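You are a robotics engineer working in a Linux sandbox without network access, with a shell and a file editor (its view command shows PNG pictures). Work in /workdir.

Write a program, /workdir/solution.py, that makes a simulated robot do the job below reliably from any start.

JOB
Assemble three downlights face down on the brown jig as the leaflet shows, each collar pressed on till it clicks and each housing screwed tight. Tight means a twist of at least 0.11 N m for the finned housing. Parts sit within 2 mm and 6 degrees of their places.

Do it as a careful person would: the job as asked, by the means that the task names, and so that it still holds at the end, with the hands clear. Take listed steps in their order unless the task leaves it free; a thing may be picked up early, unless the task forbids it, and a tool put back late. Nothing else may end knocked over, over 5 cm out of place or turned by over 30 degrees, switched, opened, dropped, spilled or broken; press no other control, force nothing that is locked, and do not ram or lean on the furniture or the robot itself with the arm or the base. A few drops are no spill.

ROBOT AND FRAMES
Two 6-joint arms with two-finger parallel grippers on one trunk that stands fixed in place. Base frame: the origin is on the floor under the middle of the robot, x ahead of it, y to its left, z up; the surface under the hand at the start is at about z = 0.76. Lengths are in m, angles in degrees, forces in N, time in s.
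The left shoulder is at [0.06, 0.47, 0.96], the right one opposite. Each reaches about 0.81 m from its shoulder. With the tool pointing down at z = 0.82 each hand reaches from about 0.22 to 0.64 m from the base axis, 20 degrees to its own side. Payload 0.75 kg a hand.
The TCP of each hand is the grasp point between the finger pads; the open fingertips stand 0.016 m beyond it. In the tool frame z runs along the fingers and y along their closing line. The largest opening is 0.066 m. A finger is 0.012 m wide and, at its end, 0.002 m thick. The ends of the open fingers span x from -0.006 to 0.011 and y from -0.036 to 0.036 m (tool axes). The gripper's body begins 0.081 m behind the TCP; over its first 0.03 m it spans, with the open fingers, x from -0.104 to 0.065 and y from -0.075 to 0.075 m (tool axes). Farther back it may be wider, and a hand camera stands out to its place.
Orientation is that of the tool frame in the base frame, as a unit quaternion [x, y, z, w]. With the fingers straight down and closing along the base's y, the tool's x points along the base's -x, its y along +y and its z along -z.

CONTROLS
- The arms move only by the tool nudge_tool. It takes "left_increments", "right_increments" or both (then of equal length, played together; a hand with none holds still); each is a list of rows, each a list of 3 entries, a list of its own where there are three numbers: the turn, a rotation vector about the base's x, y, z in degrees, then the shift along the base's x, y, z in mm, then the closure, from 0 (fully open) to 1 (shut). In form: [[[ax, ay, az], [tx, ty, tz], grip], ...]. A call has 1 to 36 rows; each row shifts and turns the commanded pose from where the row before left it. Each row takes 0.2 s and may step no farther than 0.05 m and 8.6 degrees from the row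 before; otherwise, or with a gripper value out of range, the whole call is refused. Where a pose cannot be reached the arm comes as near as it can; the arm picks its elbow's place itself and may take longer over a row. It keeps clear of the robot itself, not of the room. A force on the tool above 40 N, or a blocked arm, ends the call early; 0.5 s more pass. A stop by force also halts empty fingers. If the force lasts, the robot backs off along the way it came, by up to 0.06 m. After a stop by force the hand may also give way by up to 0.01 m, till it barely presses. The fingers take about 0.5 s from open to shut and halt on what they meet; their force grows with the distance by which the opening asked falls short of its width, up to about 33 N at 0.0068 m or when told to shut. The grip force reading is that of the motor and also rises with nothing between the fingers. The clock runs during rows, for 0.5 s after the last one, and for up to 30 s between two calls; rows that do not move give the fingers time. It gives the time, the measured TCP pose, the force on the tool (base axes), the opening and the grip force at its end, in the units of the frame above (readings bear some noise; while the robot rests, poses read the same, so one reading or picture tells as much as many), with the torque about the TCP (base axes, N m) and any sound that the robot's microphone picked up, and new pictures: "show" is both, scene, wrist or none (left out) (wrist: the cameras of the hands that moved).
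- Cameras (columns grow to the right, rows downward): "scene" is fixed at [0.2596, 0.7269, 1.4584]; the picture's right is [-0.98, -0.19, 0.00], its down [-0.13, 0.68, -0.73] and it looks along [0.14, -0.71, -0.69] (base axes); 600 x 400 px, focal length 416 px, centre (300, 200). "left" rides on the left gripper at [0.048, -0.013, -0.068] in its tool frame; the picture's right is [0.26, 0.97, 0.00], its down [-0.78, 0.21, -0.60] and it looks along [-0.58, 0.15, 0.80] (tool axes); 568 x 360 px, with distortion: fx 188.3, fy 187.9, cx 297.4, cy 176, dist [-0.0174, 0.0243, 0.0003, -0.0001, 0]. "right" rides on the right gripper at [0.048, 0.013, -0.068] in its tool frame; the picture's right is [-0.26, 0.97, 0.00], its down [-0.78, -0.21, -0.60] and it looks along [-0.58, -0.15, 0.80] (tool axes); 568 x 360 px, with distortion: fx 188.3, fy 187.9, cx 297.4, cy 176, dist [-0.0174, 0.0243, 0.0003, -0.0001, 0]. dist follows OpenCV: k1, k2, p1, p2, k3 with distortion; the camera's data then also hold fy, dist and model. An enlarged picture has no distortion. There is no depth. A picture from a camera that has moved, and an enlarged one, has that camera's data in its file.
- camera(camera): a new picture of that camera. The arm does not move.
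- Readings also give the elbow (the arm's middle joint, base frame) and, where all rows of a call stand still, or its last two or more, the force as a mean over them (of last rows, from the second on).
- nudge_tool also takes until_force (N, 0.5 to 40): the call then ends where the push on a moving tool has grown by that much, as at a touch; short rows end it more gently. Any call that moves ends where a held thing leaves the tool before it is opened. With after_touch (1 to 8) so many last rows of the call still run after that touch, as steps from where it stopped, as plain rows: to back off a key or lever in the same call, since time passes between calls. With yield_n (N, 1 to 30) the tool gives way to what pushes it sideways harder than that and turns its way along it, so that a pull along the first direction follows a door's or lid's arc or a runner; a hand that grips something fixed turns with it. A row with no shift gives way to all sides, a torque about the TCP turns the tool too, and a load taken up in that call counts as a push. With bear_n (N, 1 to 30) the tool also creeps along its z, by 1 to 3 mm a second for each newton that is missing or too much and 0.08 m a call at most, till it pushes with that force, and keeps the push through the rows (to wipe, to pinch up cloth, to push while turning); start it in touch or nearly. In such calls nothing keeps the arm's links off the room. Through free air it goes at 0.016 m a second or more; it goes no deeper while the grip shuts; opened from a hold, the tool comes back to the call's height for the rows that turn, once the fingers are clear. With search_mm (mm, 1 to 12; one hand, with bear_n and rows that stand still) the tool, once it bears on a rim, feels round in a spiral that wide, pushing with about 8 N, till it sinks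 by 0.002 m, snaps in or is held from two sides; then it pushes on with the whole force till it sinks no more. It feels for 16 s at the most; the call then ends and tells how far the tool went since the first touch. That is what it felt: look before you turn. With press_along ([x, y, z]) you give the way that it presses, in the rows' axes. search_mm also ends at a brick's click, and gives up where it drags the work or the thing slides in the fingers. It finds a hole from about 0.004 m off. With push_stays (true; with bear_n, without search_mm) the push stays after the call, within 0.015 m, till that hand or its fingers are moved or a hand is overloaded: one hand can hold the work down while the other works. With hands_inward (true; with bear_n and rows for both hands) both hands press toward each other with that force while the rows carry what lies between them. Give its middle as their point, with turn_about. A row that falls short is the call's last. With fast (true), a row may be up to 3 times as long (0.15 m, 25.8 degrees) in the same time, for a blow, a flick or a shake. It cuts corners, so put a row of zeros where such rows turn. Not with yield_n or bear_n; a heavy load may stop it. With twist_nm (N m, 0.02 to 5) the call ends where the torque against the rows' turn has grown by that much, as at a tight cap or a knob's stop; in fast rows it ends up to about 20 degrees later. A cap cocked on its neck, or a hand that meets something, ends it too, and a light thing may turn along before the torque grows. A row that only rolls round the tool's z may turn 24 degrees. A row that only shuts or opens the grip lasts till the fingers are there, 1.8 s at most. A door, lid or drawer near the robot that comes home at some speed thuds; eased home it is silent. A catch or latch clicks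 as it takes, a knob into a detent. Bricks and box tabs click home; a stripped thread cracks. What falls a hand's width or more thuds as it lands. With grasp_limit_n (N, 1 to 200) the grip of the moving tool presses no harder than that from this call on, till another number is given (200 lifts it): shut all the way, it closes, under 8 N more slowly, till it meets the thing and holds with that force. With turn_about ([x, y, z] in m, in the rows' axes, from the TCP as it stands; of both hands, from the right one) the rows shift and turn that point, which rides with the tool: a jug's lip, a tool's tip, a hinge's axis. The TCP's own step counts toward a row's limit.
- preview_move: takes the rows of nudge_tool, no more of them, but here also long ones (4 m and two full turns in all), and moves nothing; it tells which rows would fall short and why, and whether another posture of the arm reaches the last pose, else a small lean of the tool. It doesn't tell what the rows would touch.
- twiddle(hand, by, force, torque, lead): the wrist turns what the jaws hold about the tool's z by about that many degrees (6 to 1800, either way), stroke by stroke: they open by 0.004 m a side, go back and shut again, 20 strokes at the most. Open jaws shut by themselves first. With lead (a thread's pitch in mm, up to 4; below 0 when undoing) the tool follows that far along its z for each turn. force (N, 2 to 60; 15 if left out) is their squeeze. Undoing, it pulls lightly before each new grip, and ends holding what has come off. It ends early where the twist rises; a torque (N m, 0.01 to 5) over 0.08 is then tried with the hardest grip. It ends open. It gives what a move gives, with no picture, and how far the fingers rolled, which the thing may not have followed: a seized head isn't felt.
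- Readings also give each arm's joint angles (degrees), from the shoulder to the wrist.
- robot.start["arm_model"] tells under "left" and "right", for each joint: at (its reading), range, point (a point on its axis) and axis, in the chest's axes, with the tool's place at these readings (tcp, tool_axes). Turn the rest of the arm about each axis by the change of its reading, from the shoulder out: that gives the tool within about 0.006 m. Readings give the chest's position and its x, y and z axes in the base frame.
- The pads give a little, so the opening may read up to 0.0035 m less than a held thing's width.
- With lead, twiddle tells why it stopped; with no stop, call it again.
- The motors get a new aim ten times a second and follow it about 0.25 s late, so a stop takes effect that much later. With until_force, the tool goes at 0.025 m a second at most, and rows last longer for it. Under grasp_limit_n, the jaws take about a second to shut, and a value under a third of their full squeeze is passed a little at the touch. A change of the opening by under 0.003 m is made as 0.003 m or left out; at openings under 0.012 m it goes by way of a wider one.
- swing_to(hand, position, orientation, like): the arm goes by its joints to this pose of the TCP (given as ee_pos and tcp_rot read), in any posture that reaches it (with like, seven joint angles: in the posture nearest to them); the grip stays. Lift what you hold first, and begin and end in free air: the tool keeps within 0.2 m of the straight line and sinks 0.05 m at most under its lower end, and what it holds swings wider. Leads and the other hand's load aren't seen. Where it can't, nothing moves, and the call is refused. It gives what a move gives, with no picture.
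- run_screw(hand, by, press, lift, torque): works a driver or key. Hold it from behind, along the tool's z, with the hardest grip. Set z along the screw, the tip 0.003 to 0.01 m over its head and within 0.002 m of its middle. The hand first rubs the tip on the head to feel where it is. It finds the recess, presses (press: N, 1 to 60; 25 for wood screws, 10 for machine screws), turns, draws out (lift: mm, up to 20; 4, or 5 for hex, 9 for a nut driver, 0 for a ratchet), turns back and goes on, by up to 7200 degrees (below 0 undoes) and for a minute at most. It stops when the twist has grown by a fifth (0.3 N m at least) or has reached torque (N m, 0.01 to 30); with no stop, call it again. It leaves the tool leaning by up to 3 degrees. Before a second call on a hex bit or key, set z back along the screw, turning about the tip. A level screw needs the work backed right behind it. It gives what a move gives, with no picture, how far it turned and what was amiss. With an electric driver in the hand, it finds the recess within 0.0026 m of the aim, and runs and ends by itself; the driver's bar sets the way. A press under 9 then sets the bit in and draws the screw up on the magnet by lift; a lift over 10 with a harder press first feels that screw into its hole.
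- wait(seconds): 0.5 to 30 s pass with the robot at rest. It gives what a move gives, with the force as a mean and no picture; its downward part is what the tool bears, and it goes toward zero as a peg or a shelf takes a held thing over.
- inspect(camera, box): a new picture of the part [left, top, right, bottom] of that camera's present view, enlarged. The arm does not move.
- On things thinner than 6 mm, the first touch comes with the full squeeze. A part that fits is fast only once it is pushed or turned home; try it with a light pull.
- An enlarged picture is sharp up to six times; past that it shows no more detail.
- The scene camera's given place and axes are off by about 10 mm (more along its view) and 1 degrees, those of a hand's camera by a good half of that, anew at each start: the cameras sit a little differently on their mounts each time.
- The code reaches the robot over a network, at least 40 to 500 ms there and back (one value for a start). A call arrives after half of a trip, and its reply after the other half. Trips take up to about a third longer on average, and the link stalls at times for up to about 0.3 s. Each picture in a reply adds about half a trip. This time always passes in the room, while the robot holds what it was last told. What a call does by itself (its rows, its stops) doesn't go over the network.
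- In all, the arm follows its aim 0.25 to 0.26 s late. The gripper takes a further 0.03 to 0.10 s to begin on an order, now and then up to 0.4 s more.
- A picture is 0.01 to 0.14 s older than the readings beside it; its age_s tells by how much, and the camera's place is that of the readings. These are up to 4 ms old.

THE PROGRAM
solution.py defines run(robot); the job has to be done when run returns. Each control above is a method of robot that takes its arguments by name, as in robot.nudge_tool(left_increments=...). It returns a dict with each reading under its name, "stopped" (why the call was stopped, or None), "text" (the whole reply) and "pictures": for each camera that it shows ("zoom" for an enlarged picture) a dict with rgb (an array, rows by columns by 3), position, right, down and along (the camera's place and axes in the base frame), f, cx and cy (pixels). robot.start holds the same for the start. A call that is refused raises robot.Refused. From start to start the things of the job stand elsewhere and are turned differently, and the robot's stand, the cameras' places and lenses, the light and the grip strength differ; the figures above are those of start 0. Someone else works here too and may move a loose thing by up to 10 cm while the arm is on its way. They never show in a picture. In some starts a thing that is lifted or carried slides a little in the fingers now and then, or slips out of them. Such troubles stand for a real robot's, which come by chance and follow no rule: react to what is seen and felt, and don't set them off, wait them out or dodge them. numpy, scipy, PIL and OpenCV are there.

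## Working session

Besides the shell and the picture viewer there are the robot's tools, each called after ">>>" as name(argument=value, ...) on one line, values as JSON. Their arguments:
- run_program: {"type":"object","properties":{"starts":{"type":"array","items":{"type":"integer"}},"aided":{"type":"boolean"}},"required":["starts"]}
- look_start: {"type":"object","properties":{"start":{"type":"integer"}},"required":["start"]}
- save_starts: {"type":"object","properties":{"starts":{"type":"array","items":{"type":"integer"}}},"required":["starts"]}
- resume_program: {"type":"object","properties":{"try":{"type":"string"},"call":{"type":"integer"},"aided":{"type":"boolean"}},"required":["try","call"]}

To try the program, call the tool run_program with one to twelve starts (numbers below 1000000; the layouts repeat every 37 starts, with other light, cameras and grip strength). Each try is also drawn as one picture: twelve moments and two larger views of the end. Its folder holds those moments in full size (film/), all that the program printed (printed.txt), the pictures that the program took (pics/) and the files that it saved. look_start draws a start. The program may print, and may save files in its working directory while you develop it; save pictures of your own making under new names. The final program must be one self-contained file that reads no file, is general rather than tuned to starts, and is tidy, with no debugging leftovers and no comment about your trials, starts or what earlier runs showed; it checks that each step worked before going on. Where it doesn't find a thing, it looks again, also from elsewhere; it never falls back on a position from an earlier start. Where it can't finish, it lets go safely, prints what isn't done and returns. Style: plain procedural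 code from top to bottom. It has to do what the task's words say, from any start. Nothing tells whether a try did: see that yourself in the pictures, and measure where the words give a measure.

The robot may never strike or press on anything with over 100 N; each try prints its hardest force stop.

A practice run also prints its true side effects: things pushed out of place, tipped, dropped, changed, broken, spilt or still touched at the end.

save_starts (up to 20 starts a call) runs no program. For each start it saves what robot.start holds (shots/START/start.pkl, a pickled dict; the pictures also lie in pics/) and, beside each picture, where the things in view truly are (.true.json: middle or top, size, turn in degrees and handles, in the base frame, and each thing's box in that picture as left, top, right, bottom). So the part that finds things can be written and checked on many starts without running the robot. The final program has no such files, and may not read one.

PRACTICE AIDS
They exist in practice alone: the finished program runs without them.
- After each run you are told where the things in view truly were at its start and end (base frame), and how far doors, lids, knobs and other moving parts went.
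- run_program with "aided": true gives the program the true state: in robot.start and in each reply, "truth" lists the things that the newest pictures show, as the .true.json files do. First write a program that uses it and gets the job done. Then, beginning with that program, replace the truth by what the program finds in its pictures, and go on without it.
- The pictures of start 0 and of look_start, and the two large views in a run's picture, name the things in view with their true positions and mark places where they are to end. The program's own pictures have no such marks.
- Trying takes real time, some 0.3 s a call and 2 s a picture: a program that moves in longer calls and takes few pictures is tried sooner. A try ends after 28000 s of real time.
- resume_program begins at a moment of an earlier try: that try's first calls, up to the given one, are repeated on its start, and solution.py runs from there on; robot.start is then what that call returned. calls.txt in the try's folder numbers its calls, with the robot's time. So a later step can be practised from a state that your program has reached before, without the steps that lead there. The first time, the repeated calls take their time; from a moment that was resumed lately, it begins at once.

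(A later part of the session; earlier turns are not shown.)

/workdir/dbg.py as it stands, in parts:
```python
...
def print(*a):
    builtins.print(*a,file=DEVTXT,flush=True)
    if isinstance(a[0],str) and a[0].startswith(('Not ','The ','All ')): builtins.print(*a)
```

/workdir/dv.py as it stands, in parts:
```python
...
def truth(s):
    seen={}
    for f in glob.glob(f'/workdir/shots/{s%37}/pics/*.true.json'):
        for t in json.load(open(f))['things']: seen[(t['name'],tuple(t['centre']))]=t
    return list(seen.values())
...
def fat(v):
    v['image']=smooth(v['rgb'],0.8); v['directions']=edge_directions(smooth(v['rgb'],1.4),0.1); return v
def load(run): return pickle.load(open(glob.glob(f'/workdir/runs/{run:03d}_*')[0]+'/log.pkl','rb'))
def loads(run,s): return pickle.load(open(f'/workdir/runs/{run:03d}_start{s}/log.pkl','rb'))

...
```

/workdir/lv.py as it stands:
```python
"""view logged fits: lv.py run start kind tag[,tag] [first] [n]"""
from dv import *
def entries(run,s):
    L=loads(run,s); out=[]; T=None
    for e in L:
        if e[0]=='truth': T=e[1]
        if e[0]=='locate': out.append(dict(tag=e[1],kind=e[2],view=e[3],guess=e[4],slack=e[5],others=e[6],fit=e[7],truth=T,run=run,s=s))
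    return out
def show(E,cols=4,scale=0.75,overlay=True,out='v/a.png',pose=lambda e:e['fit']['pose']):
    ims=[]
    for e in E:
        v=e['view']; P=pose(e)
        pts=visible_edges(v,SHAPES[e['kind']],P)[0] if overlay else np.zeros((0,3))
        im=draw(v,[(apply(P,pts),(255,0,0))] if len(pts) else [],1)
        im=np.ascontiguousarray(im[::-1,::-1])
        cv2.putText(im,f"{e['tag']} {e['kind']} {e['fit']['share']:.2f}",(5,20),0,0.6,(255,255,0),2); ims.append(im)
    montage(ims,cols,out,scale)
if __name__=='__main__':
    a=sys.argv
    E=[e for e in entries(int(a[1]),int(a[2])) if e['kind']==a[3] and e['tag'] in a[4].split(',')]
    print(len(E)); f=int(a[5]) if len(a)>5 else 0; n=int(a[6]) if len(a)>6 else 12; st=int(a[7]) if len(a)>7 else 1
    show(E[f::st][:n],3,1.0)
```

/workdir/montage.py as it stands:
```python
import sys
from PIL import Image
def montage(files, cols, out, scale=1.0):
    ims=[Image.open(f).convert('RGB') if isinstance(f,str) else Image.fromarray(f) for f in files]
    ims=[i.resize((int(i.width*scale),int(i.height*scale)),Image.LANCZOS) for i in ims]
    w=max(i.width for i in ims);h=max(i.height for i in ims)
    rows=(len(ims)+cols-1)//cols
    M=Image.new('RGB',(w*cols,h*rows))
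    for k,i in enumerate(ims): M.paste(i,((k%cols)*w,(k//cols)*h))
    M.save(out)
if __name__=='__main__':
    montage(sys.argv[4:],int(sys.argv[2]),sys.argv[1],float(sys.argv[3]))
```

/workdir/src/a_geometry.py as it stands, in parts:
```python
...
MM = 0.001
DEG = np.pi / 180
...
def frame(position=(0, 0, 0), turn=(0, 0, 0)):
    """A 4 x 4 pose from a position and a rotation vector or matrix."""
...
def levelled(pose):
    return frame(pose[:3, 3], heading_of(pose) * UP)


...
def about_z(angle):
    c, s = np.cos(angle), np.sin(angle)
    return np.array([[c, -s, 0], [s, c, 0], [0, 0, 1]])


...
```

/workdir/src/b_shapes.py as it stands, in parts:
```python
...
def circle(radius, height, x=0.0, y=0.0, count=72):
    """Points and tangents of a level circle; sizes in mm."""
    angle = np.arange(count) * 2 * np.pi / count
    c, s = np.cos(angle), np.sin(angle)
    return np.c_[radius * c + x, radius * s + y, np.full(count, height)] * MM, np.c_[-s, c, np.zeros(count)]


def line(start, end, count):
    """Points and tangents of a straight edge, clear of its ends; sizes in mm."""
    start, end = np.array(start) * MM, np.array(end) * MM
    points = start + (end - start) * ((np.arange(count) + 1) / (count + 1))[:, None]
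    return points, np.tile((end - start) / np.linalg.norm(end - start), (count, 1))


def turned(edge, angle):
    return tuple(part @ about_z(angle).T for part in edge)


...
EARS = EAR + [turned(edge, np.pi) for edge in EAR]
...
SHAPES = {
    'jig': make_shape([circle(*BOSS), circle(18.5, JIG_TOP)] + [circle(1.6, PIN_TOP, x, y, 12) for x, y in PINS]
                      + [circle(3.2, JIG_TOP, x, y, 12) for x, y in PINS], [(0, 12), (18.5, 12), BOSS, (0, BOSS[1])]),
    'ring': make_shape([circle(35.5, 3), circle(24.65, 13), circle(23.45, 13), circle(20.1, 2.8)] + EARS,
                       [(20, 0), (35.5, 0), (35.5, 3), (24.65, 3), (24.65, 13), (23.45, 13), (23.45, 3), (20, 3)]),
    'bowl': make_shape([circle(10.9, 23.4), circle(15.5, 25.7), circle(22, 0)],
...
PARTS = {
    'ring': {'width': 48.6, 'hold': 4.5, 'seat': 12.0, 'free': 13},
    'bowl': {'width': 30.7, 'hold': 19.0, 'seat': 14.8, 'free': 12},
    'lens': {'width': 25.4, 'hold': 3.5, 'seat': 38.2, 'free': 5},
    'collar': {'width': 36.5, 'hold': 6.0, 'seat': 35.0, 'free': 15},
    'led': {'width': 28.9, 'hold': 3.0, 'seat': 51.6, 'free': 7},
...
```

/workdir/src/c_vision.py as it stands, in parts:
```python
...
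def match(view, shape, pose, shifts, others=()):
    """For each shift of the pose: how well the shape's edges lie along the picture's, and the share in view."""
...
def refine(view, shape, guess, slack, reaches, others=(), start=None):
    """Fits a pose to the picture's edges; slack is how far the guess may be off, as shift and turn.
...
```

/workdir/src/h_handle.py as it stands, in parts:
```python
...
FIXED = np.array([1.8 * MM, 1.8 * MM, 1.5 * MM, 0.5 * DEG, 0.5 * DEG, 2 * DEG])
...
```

View /workdir/runs/032_start13/film.png

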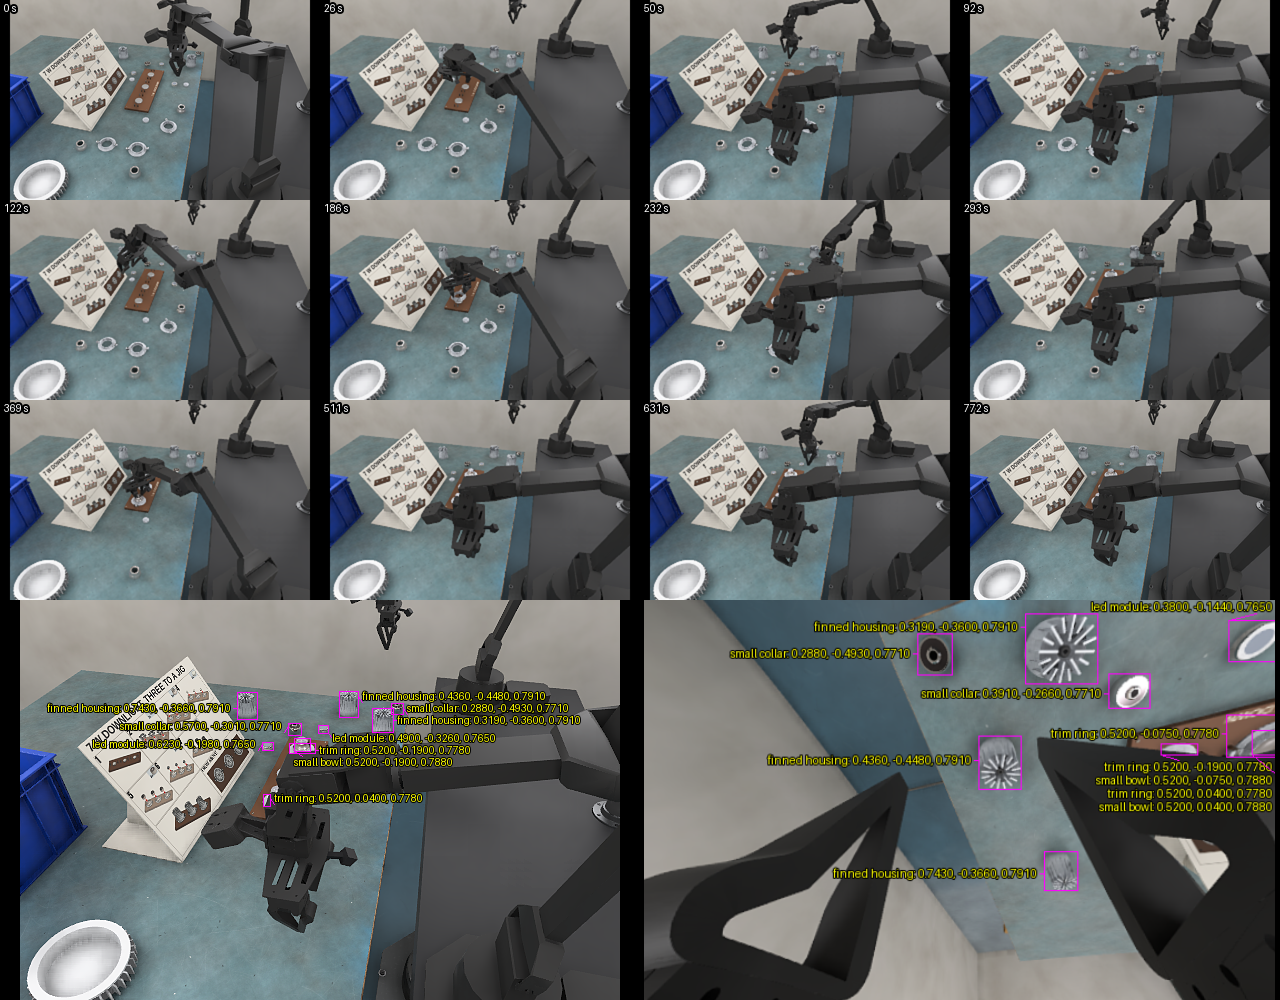

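```bash
cd /workdir && cat > q1.py <<'E'
from lv import *
L=loads(32,13)
T=None
for e in L:
    if e[0]=='truth':
        T=e[1]; T=T['things'] if isinstance(T,dict) else T
        last=[t for t in T if 'lens' in t['name']]
        s=' '.join(f"({t['centre'][0]:.3f},{t['centre'][1]:.3f},{t['foot_top_z'][0]:.3f}-{t['foot_top_z'][1]:.3f},t{t['tilt']})" for t in last)
        if s!=globals().get('p'): print(s)
        p=s
E
python3 q1.py | tail -40; head -c 1500 runs/032_start13/printed.txt
```

```text
(0.520,0.037,0.798-0.812,t7) (0.520,-0.190,0.798-0.809,t0) (0.613,-0.136,0.760-0.770,t0)
(0.520,0.037,0.798-0.812,t7) (0.520,-0.190,0.798-0.809,t0) (0.525,-0.075,0.818-0.831,t4)
(0.520,0.037,0.798-0.812,t7) (0.520,-0.190,0.798-0.809,t0) (0.526,-0.074,0.808-0.819,t1)
(0.520,0.037,0.798-0.812,t7) (0.520,-0.190,0.798-0.809,t0) (0.526,-0.071,0.801-0.812,t1)
(0.520,0.037,0.798-0.812,t7) (0.520,-0.190,0.798-0.809,t0) (0.526,-0.071,0.807-0.818,t1)
(0.520,0.037,0.798-0.812,t7) (0.520,-0.190,0.798-0.809,t0) (0.526,-0.071,0.801-0.812,t1)
(0.520,0.037,0.798-0.812,t7) (0.520,-0.190,0.798-0.809,t0) (0.528,-0.070,0.807-0.818,t1)
(0.520,0.037,0.798-0.812,t7) (0.520,-0.190,0.798-0.809,t0) (0.526,-0.073,0.801-0.811,t1)
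(0.520,0.037,0.798-0.812,t7) (0.520,-0.190,0.798-0.809,t0) (0.530,-0.072,0.809-0.820,t1)
(0.520,0.037,0.798-0.812,t7) (0.520,-0.190,0.798-0.809,t0) (0.526,-0.073,0.801-0.811,t1)
(0.520,0.037,0.798-0.812,t7) (0.520,-0.190,0.798-0.809,t0) (0.528,-0.071,0.808-0.819,t1)
(0.520,0.037,0.798-0.812,t7) (0.520,-0.190,0.798-0.809,t0) (0.526,-0.074,0.801-0.811,t0)
(0.520,0.037,0.798-0.812,t7) (0.520,-0.190,0.798-0.809,t0) (0.527,-0.073,0.808-0.819,t1)
(0.520,0.037,0.798-0.812,t7) (0.520,-0.190,0.798-0.809,t0) (0.525,-0.073,0.799-0.812,t5)
(0.520,0.037,0.798-0.812,t7) (0.520,-0.190,0.798-0.809,t0) (0.529,-0.075,0.801-0.811,t0)
(0.520,0.037,0.798-0.812,t7) (0.520,-0.190,0.798-0.809,t0) (0.521,-0.076,0.812-0.824,t2)
(0.520,0.037,0.798-0.812,t7) (0.520,-0.190,0.798-0.809,t0) (0.521,-0.076,0.800-0.811,t1)
(0.520,0.037,0.798-0.812,t7) (0.520,-0.190,0.798-0.809,t0) (0.523,-0.074,0.800-0.810,t0)
(0.520,0.037,0.798-0.812,t7) (0.520,-0.190,0.798-0.809,t0) (0.523,-0.073,0.805-0.816,t0)
(0.520,0.037,0.798-0.812,t7) (0.520,-0.190,0.798-0.809,t0) (0.524,-0.074,0.799-0.812,t5)
(0.520,0.037,0.798-0.812,t7) (0.520,-0.190,0.798-0.809,t0) (0.524,-0.074,0.805-0.818,t5)
(0.520,0.037,0.798-0.812,t7) (0.520,-0.190,0.798-0.809,t0) (0.521,-0.075,0.799-0.809,t0)
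(0.520,0.037,0.798-0.812,t7) (0.520,-0.190,0.798-0.809,t0) (0.521,-0.075,0.803-0.814,t0)
(0.520,0.037,0.798-0.812,t7) (0.520,-0.190,0.798-0.809,t0) (0.521,-0.075,0.799-0.809,t0)
(0.520,0.037,0.798-0.812,t7) (0.520,-0.190,0.798-0.809,t0) (0.520,-0.076,0.798-0.809,t0)
(0.520,0.037,0.798-0.812,t7) (0.520,-0.190,0.798-0.809,t0)
(0.520,0.037,0.798-0.812,t7) (0.520,-0.190,0.798-0.809,t0) (0.520,-0.076,0.798-0.809,t0)
(0.520,0.037,0.798-0.812,t7) (0.520,-0.190,0.798-0.809,t0)
(0.520,0.037,0.798-0.812,t7) (0.520,-0.190,0.798-0.809,t0) (0.520,-0.076,0.798-0.809,t0)
(0.520,0.037,0.798-0.812,t7) (0.520,-0.190,0.798-0.809,t0)
(0.520,0.037,0.798-0.812,t7) (0.520,-0.190,0.798-0.809,t0) (0.520,-0.076,0.798-0.809,t0)
(0.520,0.037,0.798-0.812,t7) (0.520,-0.190,0.798-0.809,t0)
(0.520,0.037,0.798-0.812,t7) (0.520,-0.190,0.798-0.809,t0) (0.520,-0.076,0.798-0.809,t0)
(0.520,0.037,0.798-0.812,t7) (0.520,-0.190,0.798-0.809,t0)
(0.520,0.037,0.798-0.812,t7) (0.520,-0.190,0.798-0.809,t0) (0.520,-0.076,0.798-0.809,t0)
(0.520,0.037,0.798-0.812,t7) (0.520,-0.190,0.798-0.809,t0)
(0.520,0.037,0.798-0.812,t7) (0.520,-0.190,0.798-0.809,t0) (0.520,-0.076,0.798-0.809,t0)
(0.520,0.037,0.798-0.812,t7) (0.520,-0.190,0.798-0.809,t0)
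(0.520,0.037,0.798-0.812,t7) (0.520,-0.190,0.798-0.809,t0) (0.520,-0.076,0.798-0.809,t0)
(0.520,0.037,0.798-0.812,t7) (0.520,-0.190,0.798-0.809,t0)
left 20 [0.4 0.7 0.3 0.6 0.4 0.3 1.  0.6 0.5 0.3] [-0.08 -0.16 -0.18  0.18  0.74 -5.43] [ -1.45 -10.94  -0.87] [ 0.61  1.31  2.14 -0.07  0.4   0.43]
right 20 [0.4 0.5 0.4 0.4 0.3 0.3 0.5 0.5 0.3 0.3] [ 0.11  0.15 -0.47 -0.69 -0.15  7.28] [-6.3  -9.87 -0.39] [ 1.29  2.78 -3.5  -0.05 -0.3   0.15]
leaflet 0.7 [0.14 0.13 0.  ]
found ring 0.79 [0.57 0.3  0.76]
found ring 0.76 [0.44 0.3  0.76]
found ring 0.73 [0.35 0.15 0.76]
found housing 0.82 [ 0.43 -0.46  0.76]
found housing 0.76 [ 0.32 -0.37  0.76]
found housing 0.68 [ 0.74 -0.38  0.76]
found bowl 0.94 [0.31 0.04 0.76]
found bowl 0.91 [0.66 0.33 0.76]
found bowl 0.9 [0.42 0.4  0.76]
found collar 0.85 [ 0.39 -0.28  0.76]
found collar 0.82 [ 0.29 -0.5   0.76]
found collar 0.82 [ 0.57 -0.31  0.76]
found led 0.95 [ 0.62 -0.21  0.76]
found led 0.94 [ 0.49 -0.34  0.76]
found led 0.93 [ 0.38 -0.16  0.76]
found lens 0.96 [ 0.61 -0.15  0.76]
found lens 0.96 [ 0.32 -0.17  0.76]
found lens 0.96 [0.45 0.14 0.76]
ring [0.57 0.3  0.76] left 5.3 [ 40. -50.  15.] None t=140.6 call=95 cpu=51
     fetch ring 0.81 [-0.78  0.97  0.94 -0.27 -0.1   0.84]
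     fetch ring 0.82 [-0.19  0.1   0.02 -0.12 -0.22 -0.09]
   width 0.0486 [-0.65 -0.02 -0.2  -0.01  0.03 -0.01]
     held ring 0.66 [ 0.05 -0.56  0.08 -0.67  0.16 -0.05]
     base jig 0.56 [ 0.24 -0.09 -0.02  0.05  0.06 -0.48]
     held ring 0.67 [-0.6   0.06  0.11  0.06 -0.05  0.07]
     base jig 0.6 [ 0.21 -0.11 -0.34  0.08  0.04 -0.18]
   aim [ 0.28  1.68 15.57]
     held ring 0.69 [-0.44  0.04 
```

```bash
cd /workdir && grep -c LOST runs/0{27,28,29,30,31,32}_*/printed.txt; python3 - <<'E'
from dv import *
seen=set()
for t in truth(3):
    if t['name'] not in seen: seen.add(t['name']); print({k:t[k] for k in t if k not in('box',)})
E
cat > q2.py <<'E'
from lv import *
E=[e for r,s in ((32,11),(32,8),(32,10)) for e in entries(r,s)]
out=[]
for kind in ('lens','led','bowl','collar'):
    a=[e for e in E if e['kind']==kind and e['tag']=='fetch']; b=[e for e in E if e['kind']==kind and e['tag']=='after']; c=[e for e in E if e['kind']==kind and e['tag']=='held']
    out+=[a[1],c[1],b[0]]
show(out,3,0.9)
E
python3 q2.py
```

```text
runs/027_start16/printed.txt:0
runs/027_start8/printed.txt:0
runs/028_start16/printed.txt:0
runs/029_start16/printed.txt:0
runs/030_start16/printed.txt:0
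runs/031_start14/printed.txt:0
runs/032_start10/printed.txt:0
runs/032_start11/printed.txt:0
runs/032_start13/printed.txt:1
runs/032_start8/printed.txt:0
{'name': 'trim ring', 'centre': [0.317, 0.157, 0.766], 'size': [0.088, 0.07, 0.013], 'yaw': 82.0, 'tilt': 0, 'foot_top_z': [0.76, 0.773]}
{'name': 'small bowl', 'centre': [0.536, 0.165, 0.773], 'size': [0.044, 0.044, 0.026], 'yaw': -80.0, 'tilt': 0, 'foot_top_z': [0.76, 0.786]}
{'name': 'led module', 'centre': [0.665, -0.129, 0.765], 'size': [0.03, 0.029, 0.01], 'yaw': -8.0, 'tilt': 0, 'foot_top_z': [0.76, 0.769]}
{'name': 'spot lens', 'centre': [0.299, -0.225, 0.765], 'size': [0.027, 0.026, 0.01], 'yaw': 174.0, 'tilt': 0, 'foot_top_z': [0.76, 0.77]}
{'name': 'small collar', 'centre': [0.327, -0.338, 0.771], 'size': [0.038, 0.038, 0.023], 'yaw': 119.0, 'tilt': 0, 'foot_top_z': [0.76, 0.783]}
{'name': 'finned housing', 'centre': [0.673, -0.47, 0.791], 'size': [0.057, 0.057, 0.062], 'yaw': -33.0, 'tilt': 0, 'foot_top_z': [0.76, 0.822]}
```

View /workdir/v/a.png

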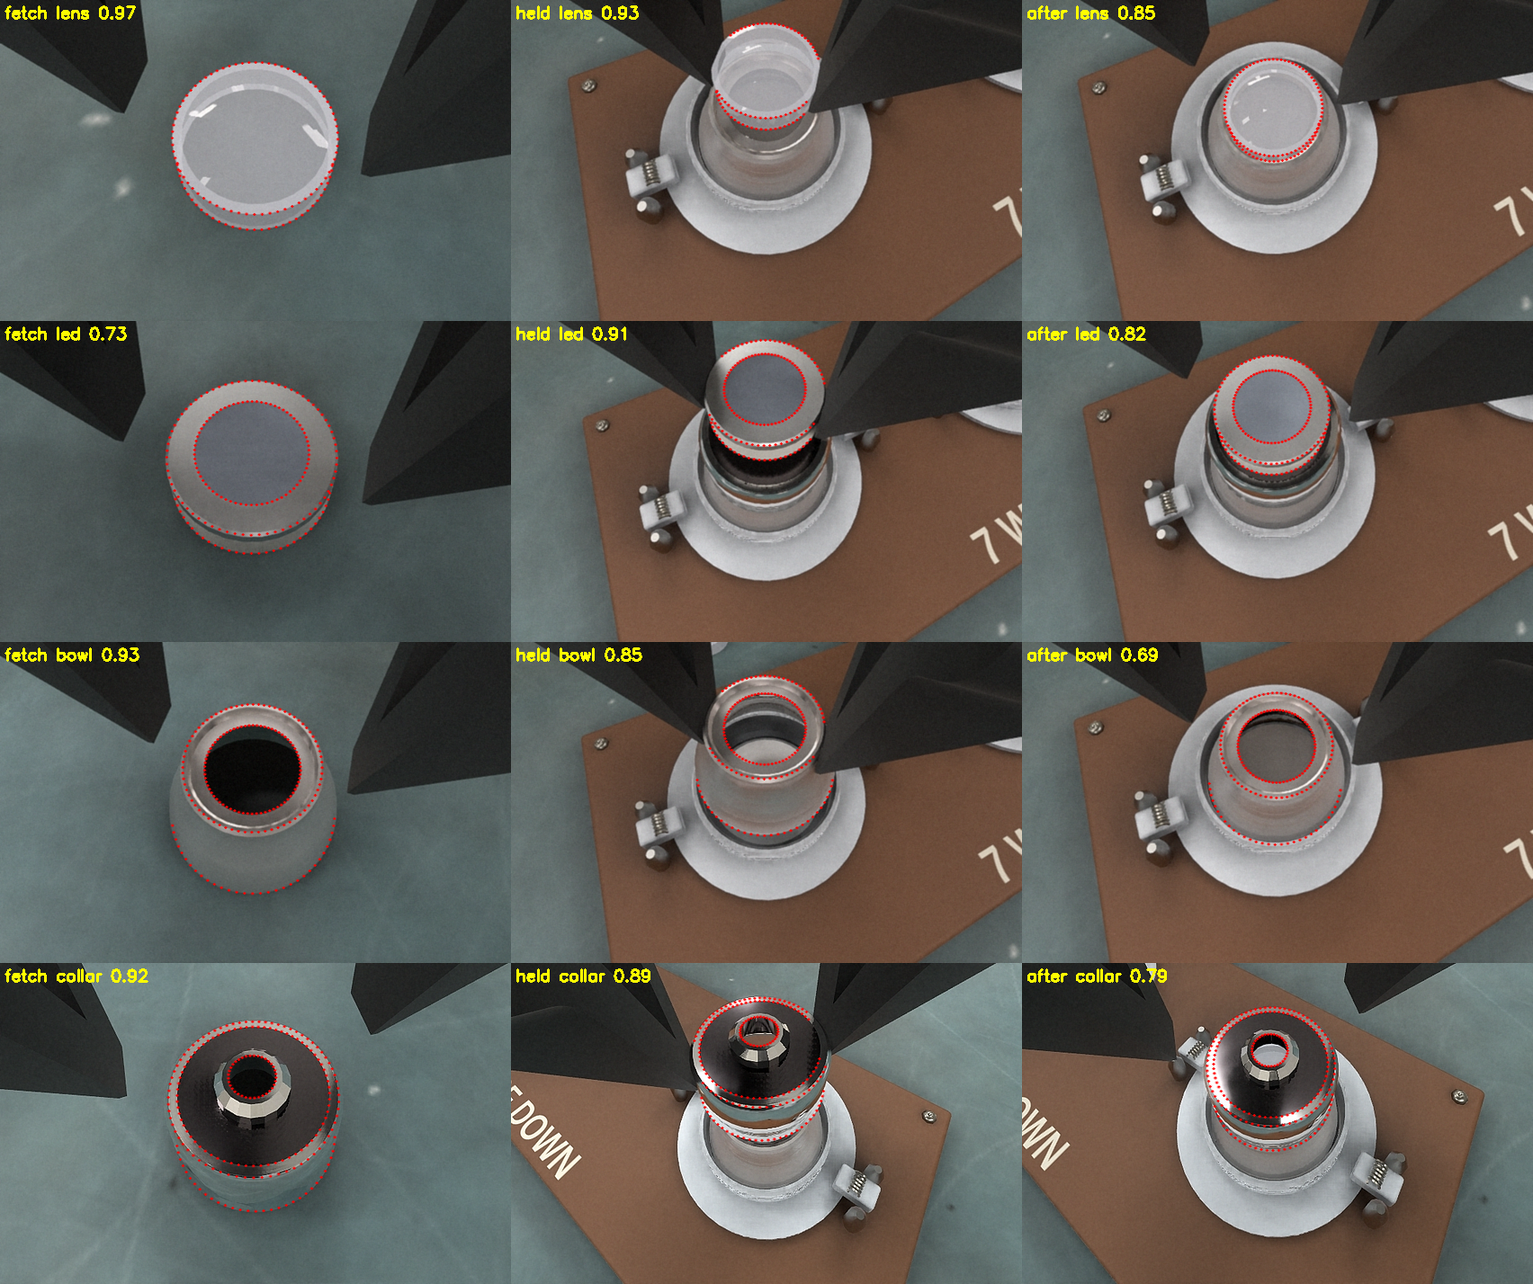

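```bash
cd /workdir && cat > ba3.py <<'E'
from lv import *
from ba2 import ba
NAME={'trim ring':'ring','small bowl':'bowl','spot lens':'lens','small collar':'collar','led module':'led','finned housing':'housing'}
def things(T): return T['things'] if isinstance(T,dict) else T
def collect(runs):
    out=[]
    for r,s in runs:
        L=loads(r,s); W=[e for e in L if e[0]=='world'][0][1]; b=np.mean([a['base'] for a in W['arms'].values()],0); b[2]=0
        for e in entries(r,s):
            if e['truth'] is None: continue
            T=[t for t in things(e['truth']) if t['name'] in NAME]; P=e['fit']['pose']
            near=[t for t in T if np.hypot(*(np.array(t['centre'][:2])+b[:2]-P[:2,3]))<0.02]
            me=[t for t in near if NAME[t['name']]==e['kind']]
            if e['kind']=='jig': z=0.76; tilt=0; off=b
            elif not me: continue
            else: z=me[0]['foot_top_z'][0]; tilt=me[0]['tilt']; off=P[:3,3]-np.r_[me[0]['centre'][:2],P[2,3]]
            e['z']=z; e['tilt']=tilt; e['me']=me[0] if me else None; e['near']=near; e['b']=b
            e['oth']=[(NAME[t['name']],frame(np.r_[t['centre'][:2],t['foot_top_z'][0]]+off)) for t in near if not me or t is not me[0]]
            out.append(e)
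    return out
def items_of(E,kind,tags,step=1):
    it=[]
    for e in [e for e in E if e['kind']==kind and e['tag'] in tags and e['tilt']<=1 and e['fit']['share']>0.45][::step]:
        g=levelled(e['fit']['pose']); g[2,3]=e['z']
        it.append(dict(view=fat(e['view']),pose=e['fit']['pose'].copy(),guess=g,others=[(SHAPES[k],p) for k,p in e['oth']],e=e))
    return it
SL=np.array([5*MM,5*MM,0.8*MM,0.6*DEG,0.6*DEG,4*DEG])
RUNS=[(31,14),(32,8),(32,10),(32,11),(32,13)]
def circ_shape(kind,n,counts=None,extra=()):
    def make(x,it):
        sh=dict(SHAPES[kind]); ed=[circle(x[2*k],x[2*k+1],count=(counts or [72]*n)[k]) for k in range(n)]+list(extra)
        sh['points']=np.vstack([e[0] for e in ed]); sh['tangents']=np.vstack([e[1] for e in ed]); return sh
    return make
def pergood(it,n,counts=None):
    G=np.array([i['good'] for i in it if 'good' in i]); k=0
    for c in (counts or [72]*n): print('   edge good',np.nanmean(G[:,k:k+c]).round(2),'vis',np.isfinite(G[:,k:k+c]).mean().round(2)); k+=c
    for tag in ('fetch','held','after','base'):
        d=[(i['pose'][2,3]-i['guess'][2,3])*1e3 for i in it if i['e']['tag']==tag]
        if d: print('   ',tag,len(d),np.mean(d).round(2),np.std(d).round(2))
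if __name__=='__main__':
    E=collect(RUNS); pickle.dump(E,open('E32.pkl','wb'))
    for kind in list(PARTS)+['jig']:
        for tag in ('fetch','held','after','base'):
            d=[(e['fit']['pose'][2,3]-e['z'])*1e3 for e in E if e['kind']==kind and e['tag']==tag and e['tilt']<=1]
            if d: print(kind,tag,len(d),np.mean(d).round(2),np.std(d).round(2))
E
python3 ba3.py
```

```text
ring fetch 44 0.12 0.66
ring held 50 0.43 0.53
ring after 15 0.2 0.16
ring base 374 -0.33 1.36
bowl fetch 38 1.1 0.59
bowl held 49 1.12 0.55
bowl after 15 0.64 0.32
bowl base 21 0.63 0.49
lens fetch 35 2.21 0.78
lens held 133 2.06 0.43
lens after 14 1.82 1.55
collar fetch 28 0.55 0.52
collar held 30 1.16 0.54
collar after 9 0.06 1.74
collar base 11 -3.31 2.06
led fetch 27 1.78 1.97
led held 44 1.58 0.44
led after 9 1.71 0.35
housing fetch 22 0.91 0.67
housing held 51 2.41 0.63
housing after 11 -0.38 2.11
jig base 57 -0.21 0.3
```

```bash
cd /workdir && cat > q3.py <<'E'
from ba3 import *
E=pickle.load(open('E32.pkl','rb'))
R=(3,2.5,2,1.5,1.5,1.5)
def go(kind,x0,tags=('fetch','held','after'),counts=None,step=1,extra=(),sig=1.5):
    it=items_of(E,kind,tags,step); n=len(x0)//2
    print(kind,len(it))
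    x=ba(it,circ_shape(kind,n,counts,extra),x0,[sig]*len(x0),SL,R,False); print('  ',x.round(2)); pergood(it,n,counts); return it,x
go('lens',[13.3,8.3,13.3,1,11.8,8.3],step=2)
go('led',[9.9,9.5,14.7,9.2,14.75,0])
go('bowl',[10.9,23.4,15.5,25.7,22,0,14,25.7])
go('collar',[4.9,22.5,16.15,17.5,18.1,17,19,0],counts=[36,72,72,72])
go('ring',[35.5,3,24.65,13,23.45,13,20.1,2.8],tags=('fetch','held','after','base'),step=4,extra=EARS)
E
time python3 q3.py
```

```text
lens 91
   [13.49  9.58 13.47  2.33 11.94  9.75]
   edge good 0.93 vis 0.75
   edge good 0.86 vis 0.42
   edge good 0.76 vis 0.85
    fetch 18 0.01 0.43
    held 65 -0.01 0.38
    after 8 0.22 0.26
led 79
   [ 9.94 10.67 14.95 10.06 15.01  1.68]
   edge good 0.89 vis 1.0
   edge good 0.9 vis 0.82
   edge good 0.95 vis 0.42
    fetch 26 -0.16 0.44
    held 44 0.1 0.35
    after 9 0.11 0.25
bowl 102
   [10.94 24.55 15.37 27.15 22.12  2.15 14.17 27.13]
   edge good 0.95 vis 1.0
   edge good 0.89 vis 0.86
   edge good 0.84 vis 0.42
   edge good 0.58 vis 0.92
    fetch 38 0.13 0.58
    held 49 -0.01 0.51
    after 15 -0.2 0.27
collar 66
   [ 4.91 23.8  16.   18.82 17.86 18.86 19.05  1.32]
   edge good 0.95 vis 1.0
   edge good 0.94 vis 0.93
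   edge good 0.89 vis 0.88
   edge good 0.74 vis 0.44
    fetch 28 -0.17 0.44
    held 30 0.15 0.4
    after 8 0.21 0.43
ring 121
   [35.45  2.93 24.6  13.16 23.58 12.95 20.13  2.95]
   edge good 0.9 vis 0.72
   edge good 0.51 vis 0.64
   edge good 0.91 vis 0.63
   edge good 0.77 vis 0.25
    fetch 11 0.32 0.62
    held 15 0.24 0.59
    after 3 0.12 0.18
    base 92 0.03 0.27
real	0m14.973s
user	0m13.688s
sys	0m1.463s
```

```bash
cd /workdir && cat >> ba3.py <<'E'
def foot(t): 
    return np.r_[t['centre'][:2],t['foot_top_z'][0]]
def tied(E,kind,step=1,fetch=True):
    """items whose guess is tied to the ring/jig fitted in the same view"""
    it=[]
    for k,e in enumerate(E):
        if e['kind']!=kind or e['tilt']>1 or e['fit']['share']<0.45: continue
        if e['tag']=='fetch':
            if not fetch: continue
            g=levelled(e['fit']['pose']); g[2,3]=e['z']; sl=SL
        else:
            ref=[o for o in E[max(0,k-1):k+2] if o['view'] is e['view'] and o['tag']=='base' and o is not e and o['kind'] in('ring','jig')]
            if not ref or e['tag']=='base': continue
            o=ref[0]
            if o['kind']=='jig':
                W=[t for t in E if t['run']==e['run'] and t['s']==e['s'] and t['kind']=='ring' and t['tag']=='base' and np.linalg.norm(t['fit']['pose'][:2,3]-o['fit']['pose'][:2,3])<0.02]
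                if not W: continue
                base=np.r_[np.mean([t['me']['centre'][:2] for t in W],0),0.76]
            else: base=foot(o['me'])
            g=levelled(e['fit']['pose']); g[:3,3]=o['fit']['pose'][:3,3]+foot(e['me'])-base
            sl=np.array([.6*MM,.6*MM,.6*MM,0.8*DEG,0.8*DEG,4*DEG])
        it.append(dict(view=fat(e['view']),pose=e['fit']['pose'].copy(),guess=g,slack=sl,others=[(SHAPES[k],p) for k,p in e['oth']],e=e))
    return it[::step]
def resid(it,key='pose'):
    for tag in ('fetch','held','after','base'):
        d=[]
        for i in it:
            if i['e']['tag']==tag:
                h=np.arctan2(i['view']['tool'][1,1],i['view']['tool'][0,1])-np.pi/2
                d.append(about_z(-h)@(i[key][:3,3]-i['guess'][:3,3])*1e3)
        if d: print('   ',tag,len(d),np.mean(d,0).round(2),np.std(d,0).round(2))
E
cat > q3.py <<'E'
from ba3 import *
E=pickle.load(open('E32.pkl','rb'))
R=(3,2.5,2,1.5,1.5,1.5)
def go(kind,x0,counts=None,step=1,extra=(),sig=3):
    it=tied(E,kind,step); n=len(x0)//2
    print(kind,len(it)); resid(it)
    x=ba(it,circ_shape(kind,n,counts,extra),x0,[sig]*len(x0),SL,R,False); print('  ',x.round(2)); resid(it); return it,x
go('lens',[13.3,8.3,13.3,1,11.8,8.3],step=1)
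go('led',[9.9,9.5,14.7,9.2,14.75,0])
go('bowl',[10.9,23.4,15.5,25.7,22,0,14,25.7])
go('collar',[4.9,22.5,16.15,17.5,18.1,17,19,0],counts=[36,72,72,72])
go('ring',[35.5,3,24.65,13,23.45,13,20.1,2.8],extra=EARS)
it=items_of(E,'ring',('base',),3)
for i in it: i['guess']=i['e']['guess']; i['slack']=np.array([1*MM,1*MM,1*MM,.5*DEG,.5*DEG,2*DEG])
resid(it); x=ba(it,circ_shape('ring',4,None,EARS),[35.5,3,24.65,13,23.45,13,20.1,2.8],[3]*8,SL,R,False); print(x.round(2)); resid(it)
E
time python3 q3.py
```

```text
lens 170
    fetch 35 [0.   0.   2.21] [0.   0.   0.78]
    held 124 [-1.21 -0.09  2.18] [0.46 0.43 0.48]
    after 11 [-1.47  0.4   1.83] [2.18 1.74 1.84]
   [13.68  8.55 13.66  1.19 12.11  8.72]
    fetch 35 [ 1.23 -0.   -0.28] [0.41 0.33 0.52]
    held 124 [-0.01 -0.11  0.07] [0.34 0.39 0.25]
    after 11 [-0.48  0.18 -0.31] [1.58 1.25 1.4 ]
led 70
    fetch 26 [0.   0.   1.41] [0.   0.   0.49]
    held 36 [-0.99  0.2   1.9 ] [0.37 0.44 0.44]
    after 8 [-1.19  0.03  2.1 ] [0.48 0.49 0.29]
   [10.08  9.81 15.16  9.19 15.23  0.69]
    fetch 26 [ 0.92 -0.05 -0.55] [0.08 0.22 0.5 ]
    held 36 [-0.03  0.12  0.21] [0.32 0.38 0.28]
    after 8 [-0.29 -0.03  0.04] [0.43 0.29 0.12]
bowl 95
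    fetch 38 [0.  0.  1.1] [0.   0.   0.59]
    held 45 [-0.41 -0.13  1.28] [0.39 0.43 0.39]
    after 12 [ 0.08 -0.21  0.62] [0.34 0.37 0.12]
   [11.02 24.04 15.49 26.66 22.3   1.48 14.31 26.71]
    fetch 38 [ 0.28  0.03 -0.06] [0.05 0.08 0.62]
    held 45 [-0.08 -0.1   0.09] [0.29 0.37 0.33]
    after 12 [ 0.02 -0.26 -0.22] [0.23 0.25 0.17]
collar 55
    fetch 28 [0.   0.   0.55] [0.   0.   0.52]
    held 20 [-0.06 -0.01  1.29] [0.68 0.41 0.46]
    after 7 [ 0.35 -0.07  0.8 ] [0.68 0.35 0.28]
   [ 4.93 23.56 16.08 18.53 17.95 18.56 19.14  0.92]
    fetch 28 [ 0.02  0.02 -0.35] [0.14 0.04 0.45]
    held 20 [-0.12 -0.    0.23] [0.23 0.44 0.35]
    after 7 [-0.02 -0.09  0.16] [0.4  0.28 0.25]
ring 99
    fetch 44 [0.   0.   0.12] [0.   0.   0.66]
    held 43 [ 0.47 -0.06  0.79] [0.42 0.66 0.46]
    after 12 [0.46 0.08 0.29] [0.34 0.65 0.4 ]
   [35.25  3.77 24.45 13.95 23.41 13.74 19.99  3.78]
    fetch 44 [-0.31 -0.03 -0.12] [0.06 0.08 0.61]
    held 43 [ 0.15 -0.06  0.4 ] [0.38 0.62 0.4 ]
    after 12 [0.16 0.08 0.03] [0.34 0.62 0.34]
    base 125 [ 0.9   0.04 -0.09] [0.47 0.41 0.37]
[35.    3.76 24.3  13.89 23.3  13.65 19.85  3.6 ]
    base 125 [0.29 0.07 0.58] [0.48 0.28 0.26]
real	0m21.315s
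user	0m19.198s
sys	0m2.223s
```

```bash
cd /workdir && cat > q2.py <<'E'
from lv import *
E=[e for r,s in ((32,11),(32,8)) for e in entries(r,s)]
out=[]
for kind in ('housing',):
    a=[e for e in E if e['kind']==kind and e['tag']=='fetch']; b=[e for e in E if e['kind']==kind and e['tag']=='after']; c=[e for e in E if e['kind']==kind and e['tag']=='held']
    out+=[a[0],c[0],c[2],b[0]]
a=[e for e in E if e['kind']=='jig']; out+=[a[0]]
a=[e for e in E if e['kind']=='ring' and e['tag']=='after']; out+=[a[0]]
show(out,3,1.0)
E
python3 q2.py
```

```text
(no output)
```

View /workdir/v/a.png

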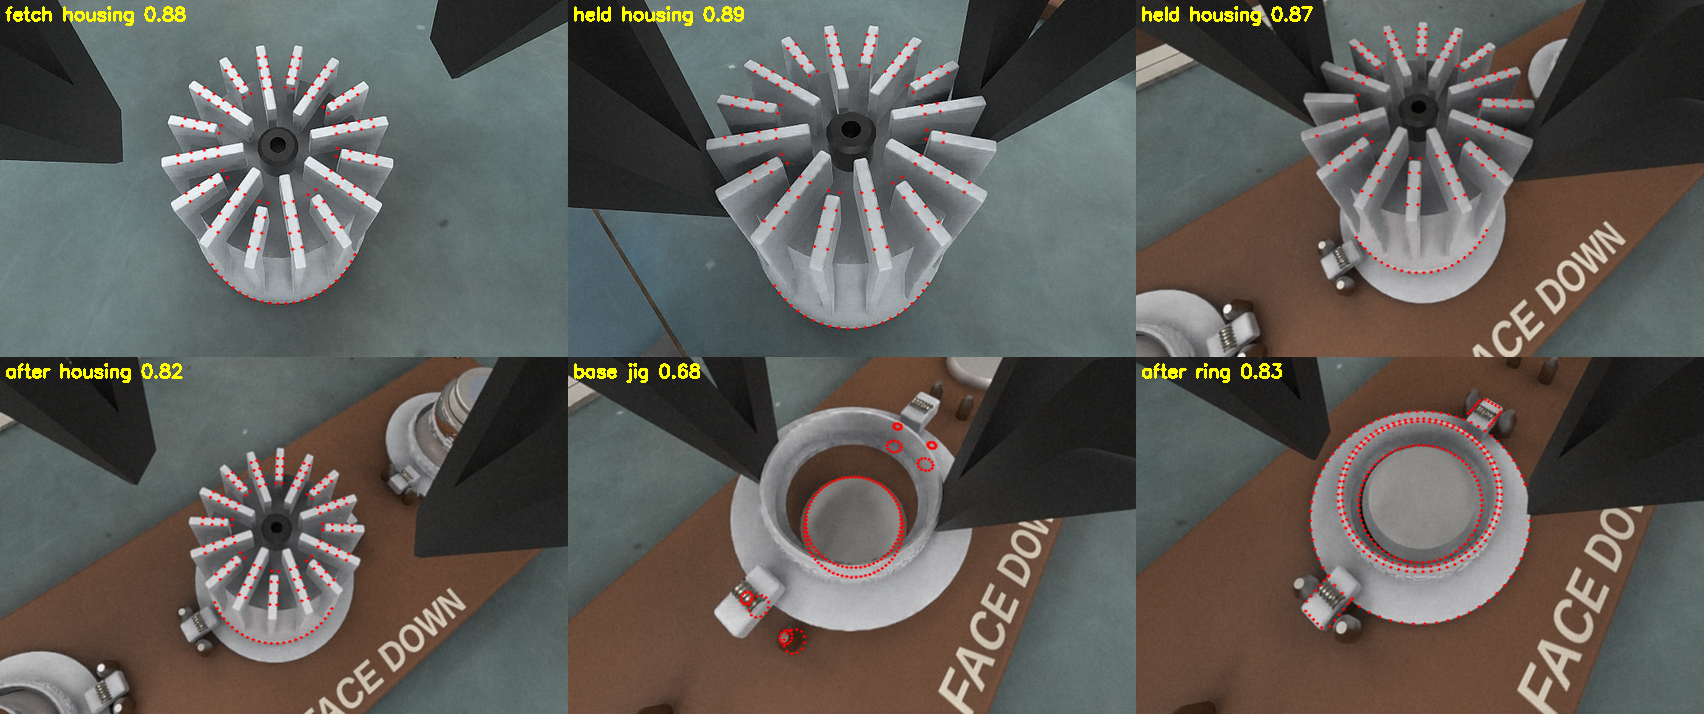

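```bash
cd /workdir && cat > q4.py <<'E'
from ba3 import *
E=pickle.load(open('E32.pkl','rb'))
R=(3,2.5,2,1.5,1.5,1.5,1.5)
def mk(kind,ed):
    sh=dict(SHAPES[kind]); sh['points']=np.vstack([e[0] for e in ed]); sh['tangents']=np.vstack([e[1] for e in ed]); return sh
def ring(x,it=None):
    a,b,w,z=x[8:12]
    ear=[line((33,-w,z),(b,-w,z),6),line((33,w,z),(b,w,z),6),line((b,-w,z),(b,w,z),5)]
    return mk('ring',[circle(x[2*k],x[2*k+1]) for k in range(4)]+ear+[turned(e,np.pi) for e in ear])
it=items_of(E,'ring',('base',),3)
for i in it: i['guess']=i['e']['guess']; i['slack']=np.array([1*MM,1*MM,1*MM,.5*DEG,.5*DEG,2*DEG])
it+=items_of(E,'ring',('fetch','held'),2)
resid(it); xr=ba(it,ring,[35.15,3,24.4,13,23.35,13,19.9,2.8,33,44,4.5,8.5],[.03]+[2]*11,SL,R,False); print(xr.round(2)); resid(it)
G=np.array([i['good'] for i in it if 'good' in i]); print([np.nanmean(G[:,a:b]).round(2) for a,b in((0,72),(72,144),(144,216),(216,288),(288,300),(300,305))])
SHAPES['ring']=ring(xr)
def jig(x,it=None):
    P=[(sx*x[4],sy*x[5]) for sx in(-1,1) for sy in(-1,1)]
    return mk('jig',[circle(x[0],x[1]),circle(x[2],x[3])]+[circle(x[6],x[7],a,b,12) for a,b in P]+[circle(x[8],x[9],a,b,12) for a,b in P])
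it=items_of(E,'jig',('base',))
for i in it: i['guess']=i['e']['guess']; i['slack']=np.array([1*MM,1*MM,1*MM,.5*DEG,.5*DEG,1*DEG])
resid(it); xj=ba(it,jig,[17.15,18.9,18.5,12,8,40.5,1.6,26,3.2,12],[1.5]*10,SL,(4,3,)+R,False); print(xj.round(2)); resid(it)
G=np.array([i['good'] for i in it if 'good' in i]); print([np.nanmean(G[:,a:b]).round(2) for a,b in((0,72),(72,144),(144,192),(192,240))])
SHAPES['jig']=jig(xj)
for e in E:
    if e['tag']=='base' and e['kind'] in('ring','jig'):
        e['fit']=refine(fat(e['view']),SHAPES[e['kind']],e['guess'],FIXED,(2.5,1.5,1.5),[(SHAPES[k],p) for k,p in e['oth']],e['fit']['pose'])
def go(kind,x0,counts=None,step=1,extra=(),sig=3,make=None):
    it=tied(E,kind,step); n=len(x0)//2
    print(kind,len(it)); resid(it)
    x=ba(it,make or circ_shape(kind,n,counts,extra),x0,[sig]*len(x0),SL,R,False); print('  ',x.round(2)); resid(it); return it,x
it=tied(E,'ring')
for i in it: i['pose']=refine(i['view'],SHAPES['ring'],i['e']['guess'],i['e']['slack'],(2.5,1.5,1.5),i['others'],i['pose'])['pose']
print('ring vs jig'); resid(it)
go('lens',[13.3,8.3,13.3,1,11.8,8.3],step=1)
go('led',[9.9,9.5,14.7,9.2,14.75,0])
go('bowl',[10.9,23.4,15.5,25.7,22,0,14,25.7])
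go('collar',[4.9,22.5,16.15,17.5,18.1,17,19,0],counts=[36,72,72,72])
def housing(x,it=None):
    fin=[line((13,y,x[2]),(26.3,y,x[2]),4) for y in(-x[3],x[3])]+[line((x[4],-1.5,x[2]),(x[4],1.5,x[2]),2)]
    return mk('housing',[circle(x[0],x[1])]+[turned(e,k*np.pi/8) for k in range(16) for e in fin])
it,x=go('housing',[28.5,0,62,1,26.3],make=housing)
G=np.array([i['good'] for i in it if 'good' in i]); print(np.nanmean(G[:,:72]),np.nanmean(G[:,72:].reshape(len(G),16,10),(0,1)))
E
time python3 q4.py 2>&1 | grep -v Warn
```

```text
    fetch 22 [0.   0.   0.13] [0.  0.  0.6]
    held 25 [0.  0.  0.4] [0.   0.   0.54]
    base 125 [ 0.9   0.04 -0.09] [0.47 0.41 0.37]
[35.09  4.1  24.34 14.22 23.34 14.   19.91  4.07 33.   44.02  4.48  9.96]
    fetch 22 [-0.51 -0.04 -0.  ] [0.1  0.13 0.56]
    held 25 [-0.51 -0.01  0.06] [0.13 0.15 0.54]
    base 125 [ 0.41  0.06 -0.  ] [0.47 0.29 0.26]
[np.float64(0.89), np.float64(0.52), np.float64(0.9), np.float64(0.74), np.float64(0.63), np.float64(0.95)]
    base 53 [ 0.22  0.04 -0.25] [0.24 0.21 0.28]
[17.06 19.03 18.52 10.6   7.74 40.62  1.18 25.94  2.98 13.02]
    base 53 [ 0.03  0.05 -0.  ] [0.21 0.2  0.19]
[np.float64(0.84), np.float64(0.29), np.float64(0.79), np.float64(0.48)]
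ring vs jig
    fetch 44 [-0.5  -0.04 -0.01] [0.08 0.13 0.63]
    held 43 [ 0.28 -0.09  0.38] [0.47 0.63 0.38]
    after 12 [ 0.2   0.11 -0.01] [0.27 0.59 0.3 ]
lens 170
    fetch 35 [0.   0.   2.21] [0.   0.   0.78]
    held 124 [-0.86 -0.11  2.17] [0.58 0.38 0.36]
    after 11 [-1.08  0.35  1.62] [2.3  1.74 1.7 ]
   [13.58  9.08 13.56  1.76 12.02  9.25]
    fetch 35 [ 0.86  0.   -0.16] [0.39 0.24 0.48]
    held 124 [ 0.01 -0.12  0.05] [0.39 0.4  0.23]
    after 11 [-0.38  0.14 -0.32] [1.56 1.19 1.36]
led 70
    fetch 26 [0.   0.   1.41] [0.   0.   0.49]
    held 36 [-0.53  0.15  1.69] [0.36 0.4  0.34]
    after 8 [-0.73 -0.01  1.7 ] [0.45 0.37 0.17]
   [10.   10.3  15.03  9.68 15.11  1.27]
    fetch 26 [ 0.51 -0.03 -0.3 ] [0.06 0.13 0.46]
    held 36 [0.01 0.11 0.13] [0.32 0.39 0.22]
    after 8 [-0.24 -0.04 -0.04] [0.42 0.27 0.07]
bowl 95
    fetch 38 [0.  0.  1.1] [0.   0.   0.59]
    held 45 [ 0.01 -0.12  1.2 ] [0.45 0.39 0.3 ]
    after 12 [ 0.45 -0.2   0.64] [0.37 0.42 0.28]
   [10.95 24.51 15.39 27.12 22.15  2.09 14.23 27.2 ]
    fetch 38 [-0.07  0.01  0.07] [0.12 0.03 0.58]
    held 45 [-0.02 -0.1   0.  ] [0.35 0.36 0.27]
    after 12 [ 0.06 -0.24 -0.12] [0.24 0.25 0.19]
collar 55
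    fetch 28 [0.   0.   0.55] [0.   0.   0.52]
    held 20 [ 0.36 -0.03  1.2 ] [0.82 0.51 0.46]
    after 7 [ 0.73 -0.07  0.66] [0.71 0.41 0.43]
   [ 4.9  23.97 15.98 18.98 17.83 19.02 19.01  1.45]
    fetch 28 [-0.3   0.04 -0.21] [0.13 0.06 0.44]
    held 20 [-0.05 -0.02  0.12] [0.29 0.47 0.29]
    after 7 [ 0.01 -0.1   0.16] [0.49 0.3  0.25]
housing 74
    fetch 22 [0.   0.   0.91] [0.   0.   0.67]
    held 48 [-0.3  -0.16  4.19] [0.51 0.45 3.7 ]
    after 4 [ 0.03 -0.05  0.33] [0.04 0.03 0.26]
   [28.56  2.99 63.43  1.15 26.87]
    fetch 22 [-0.12  0.02 -0.6 ] [0.17 0.05 0.4 ]
    held 48 [-0.01 -0.06  0.16] [0.71 0.3  0.61]
    after 4 [-0.07  0.   -0.13] [0.04 0.05 0.08]
0.7803454082066217 [0.905 0.939 0.934 0.93  0.906 0.932 0.928 0.91  0.751 0.764]
real	0m43.823s
user	0m41.513s
sys	0m2.437s
```

```bash
cd /workdir && cat > q5.py <<'E'
import re,glob,numpy as np
np.set_printoptions(precision=2,suppress=True,linewidth=200)
def vec(s): return np.array([float(x) for x in s.split()])
for f in sorted(glob.glob('runs/03[12]_*/printed.txt')):
    print(f); cur=None; n=0
    for l in open(f):
        m=re.match(r'(ring|bowl|lens|collar|led|housing) \[.*?\] (\w+) (\S+) \[(.*?)\]',l)
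        if m: cur=(m[1],m[2],vec(m[4])[1:]); n=0
        m=re.match(r'\s+aim \[(.*?)\]',l)
        if m: aim=vec(m[1])
        m=re.match(r'\s+down \[(.*?)\]',l)
        if m:
            n+=1
            if n==1: print(f'{cur[0]:8}{cur[1]:6}',cur[2],aim,vec(m[1]))
E
python3 q5.py
```

```text
runs/031_start14/printed.txtTraceback (most recent call last):
  File "/workdir/q5.py", line 14, in <module>
    if n==1: print(f'{cur[0]:8}{cur[1]:6}',cur[2],aim,vec(m[1]))
                      ~~~^^^
TypeError: 'NoneType' object is not subscriptable
```

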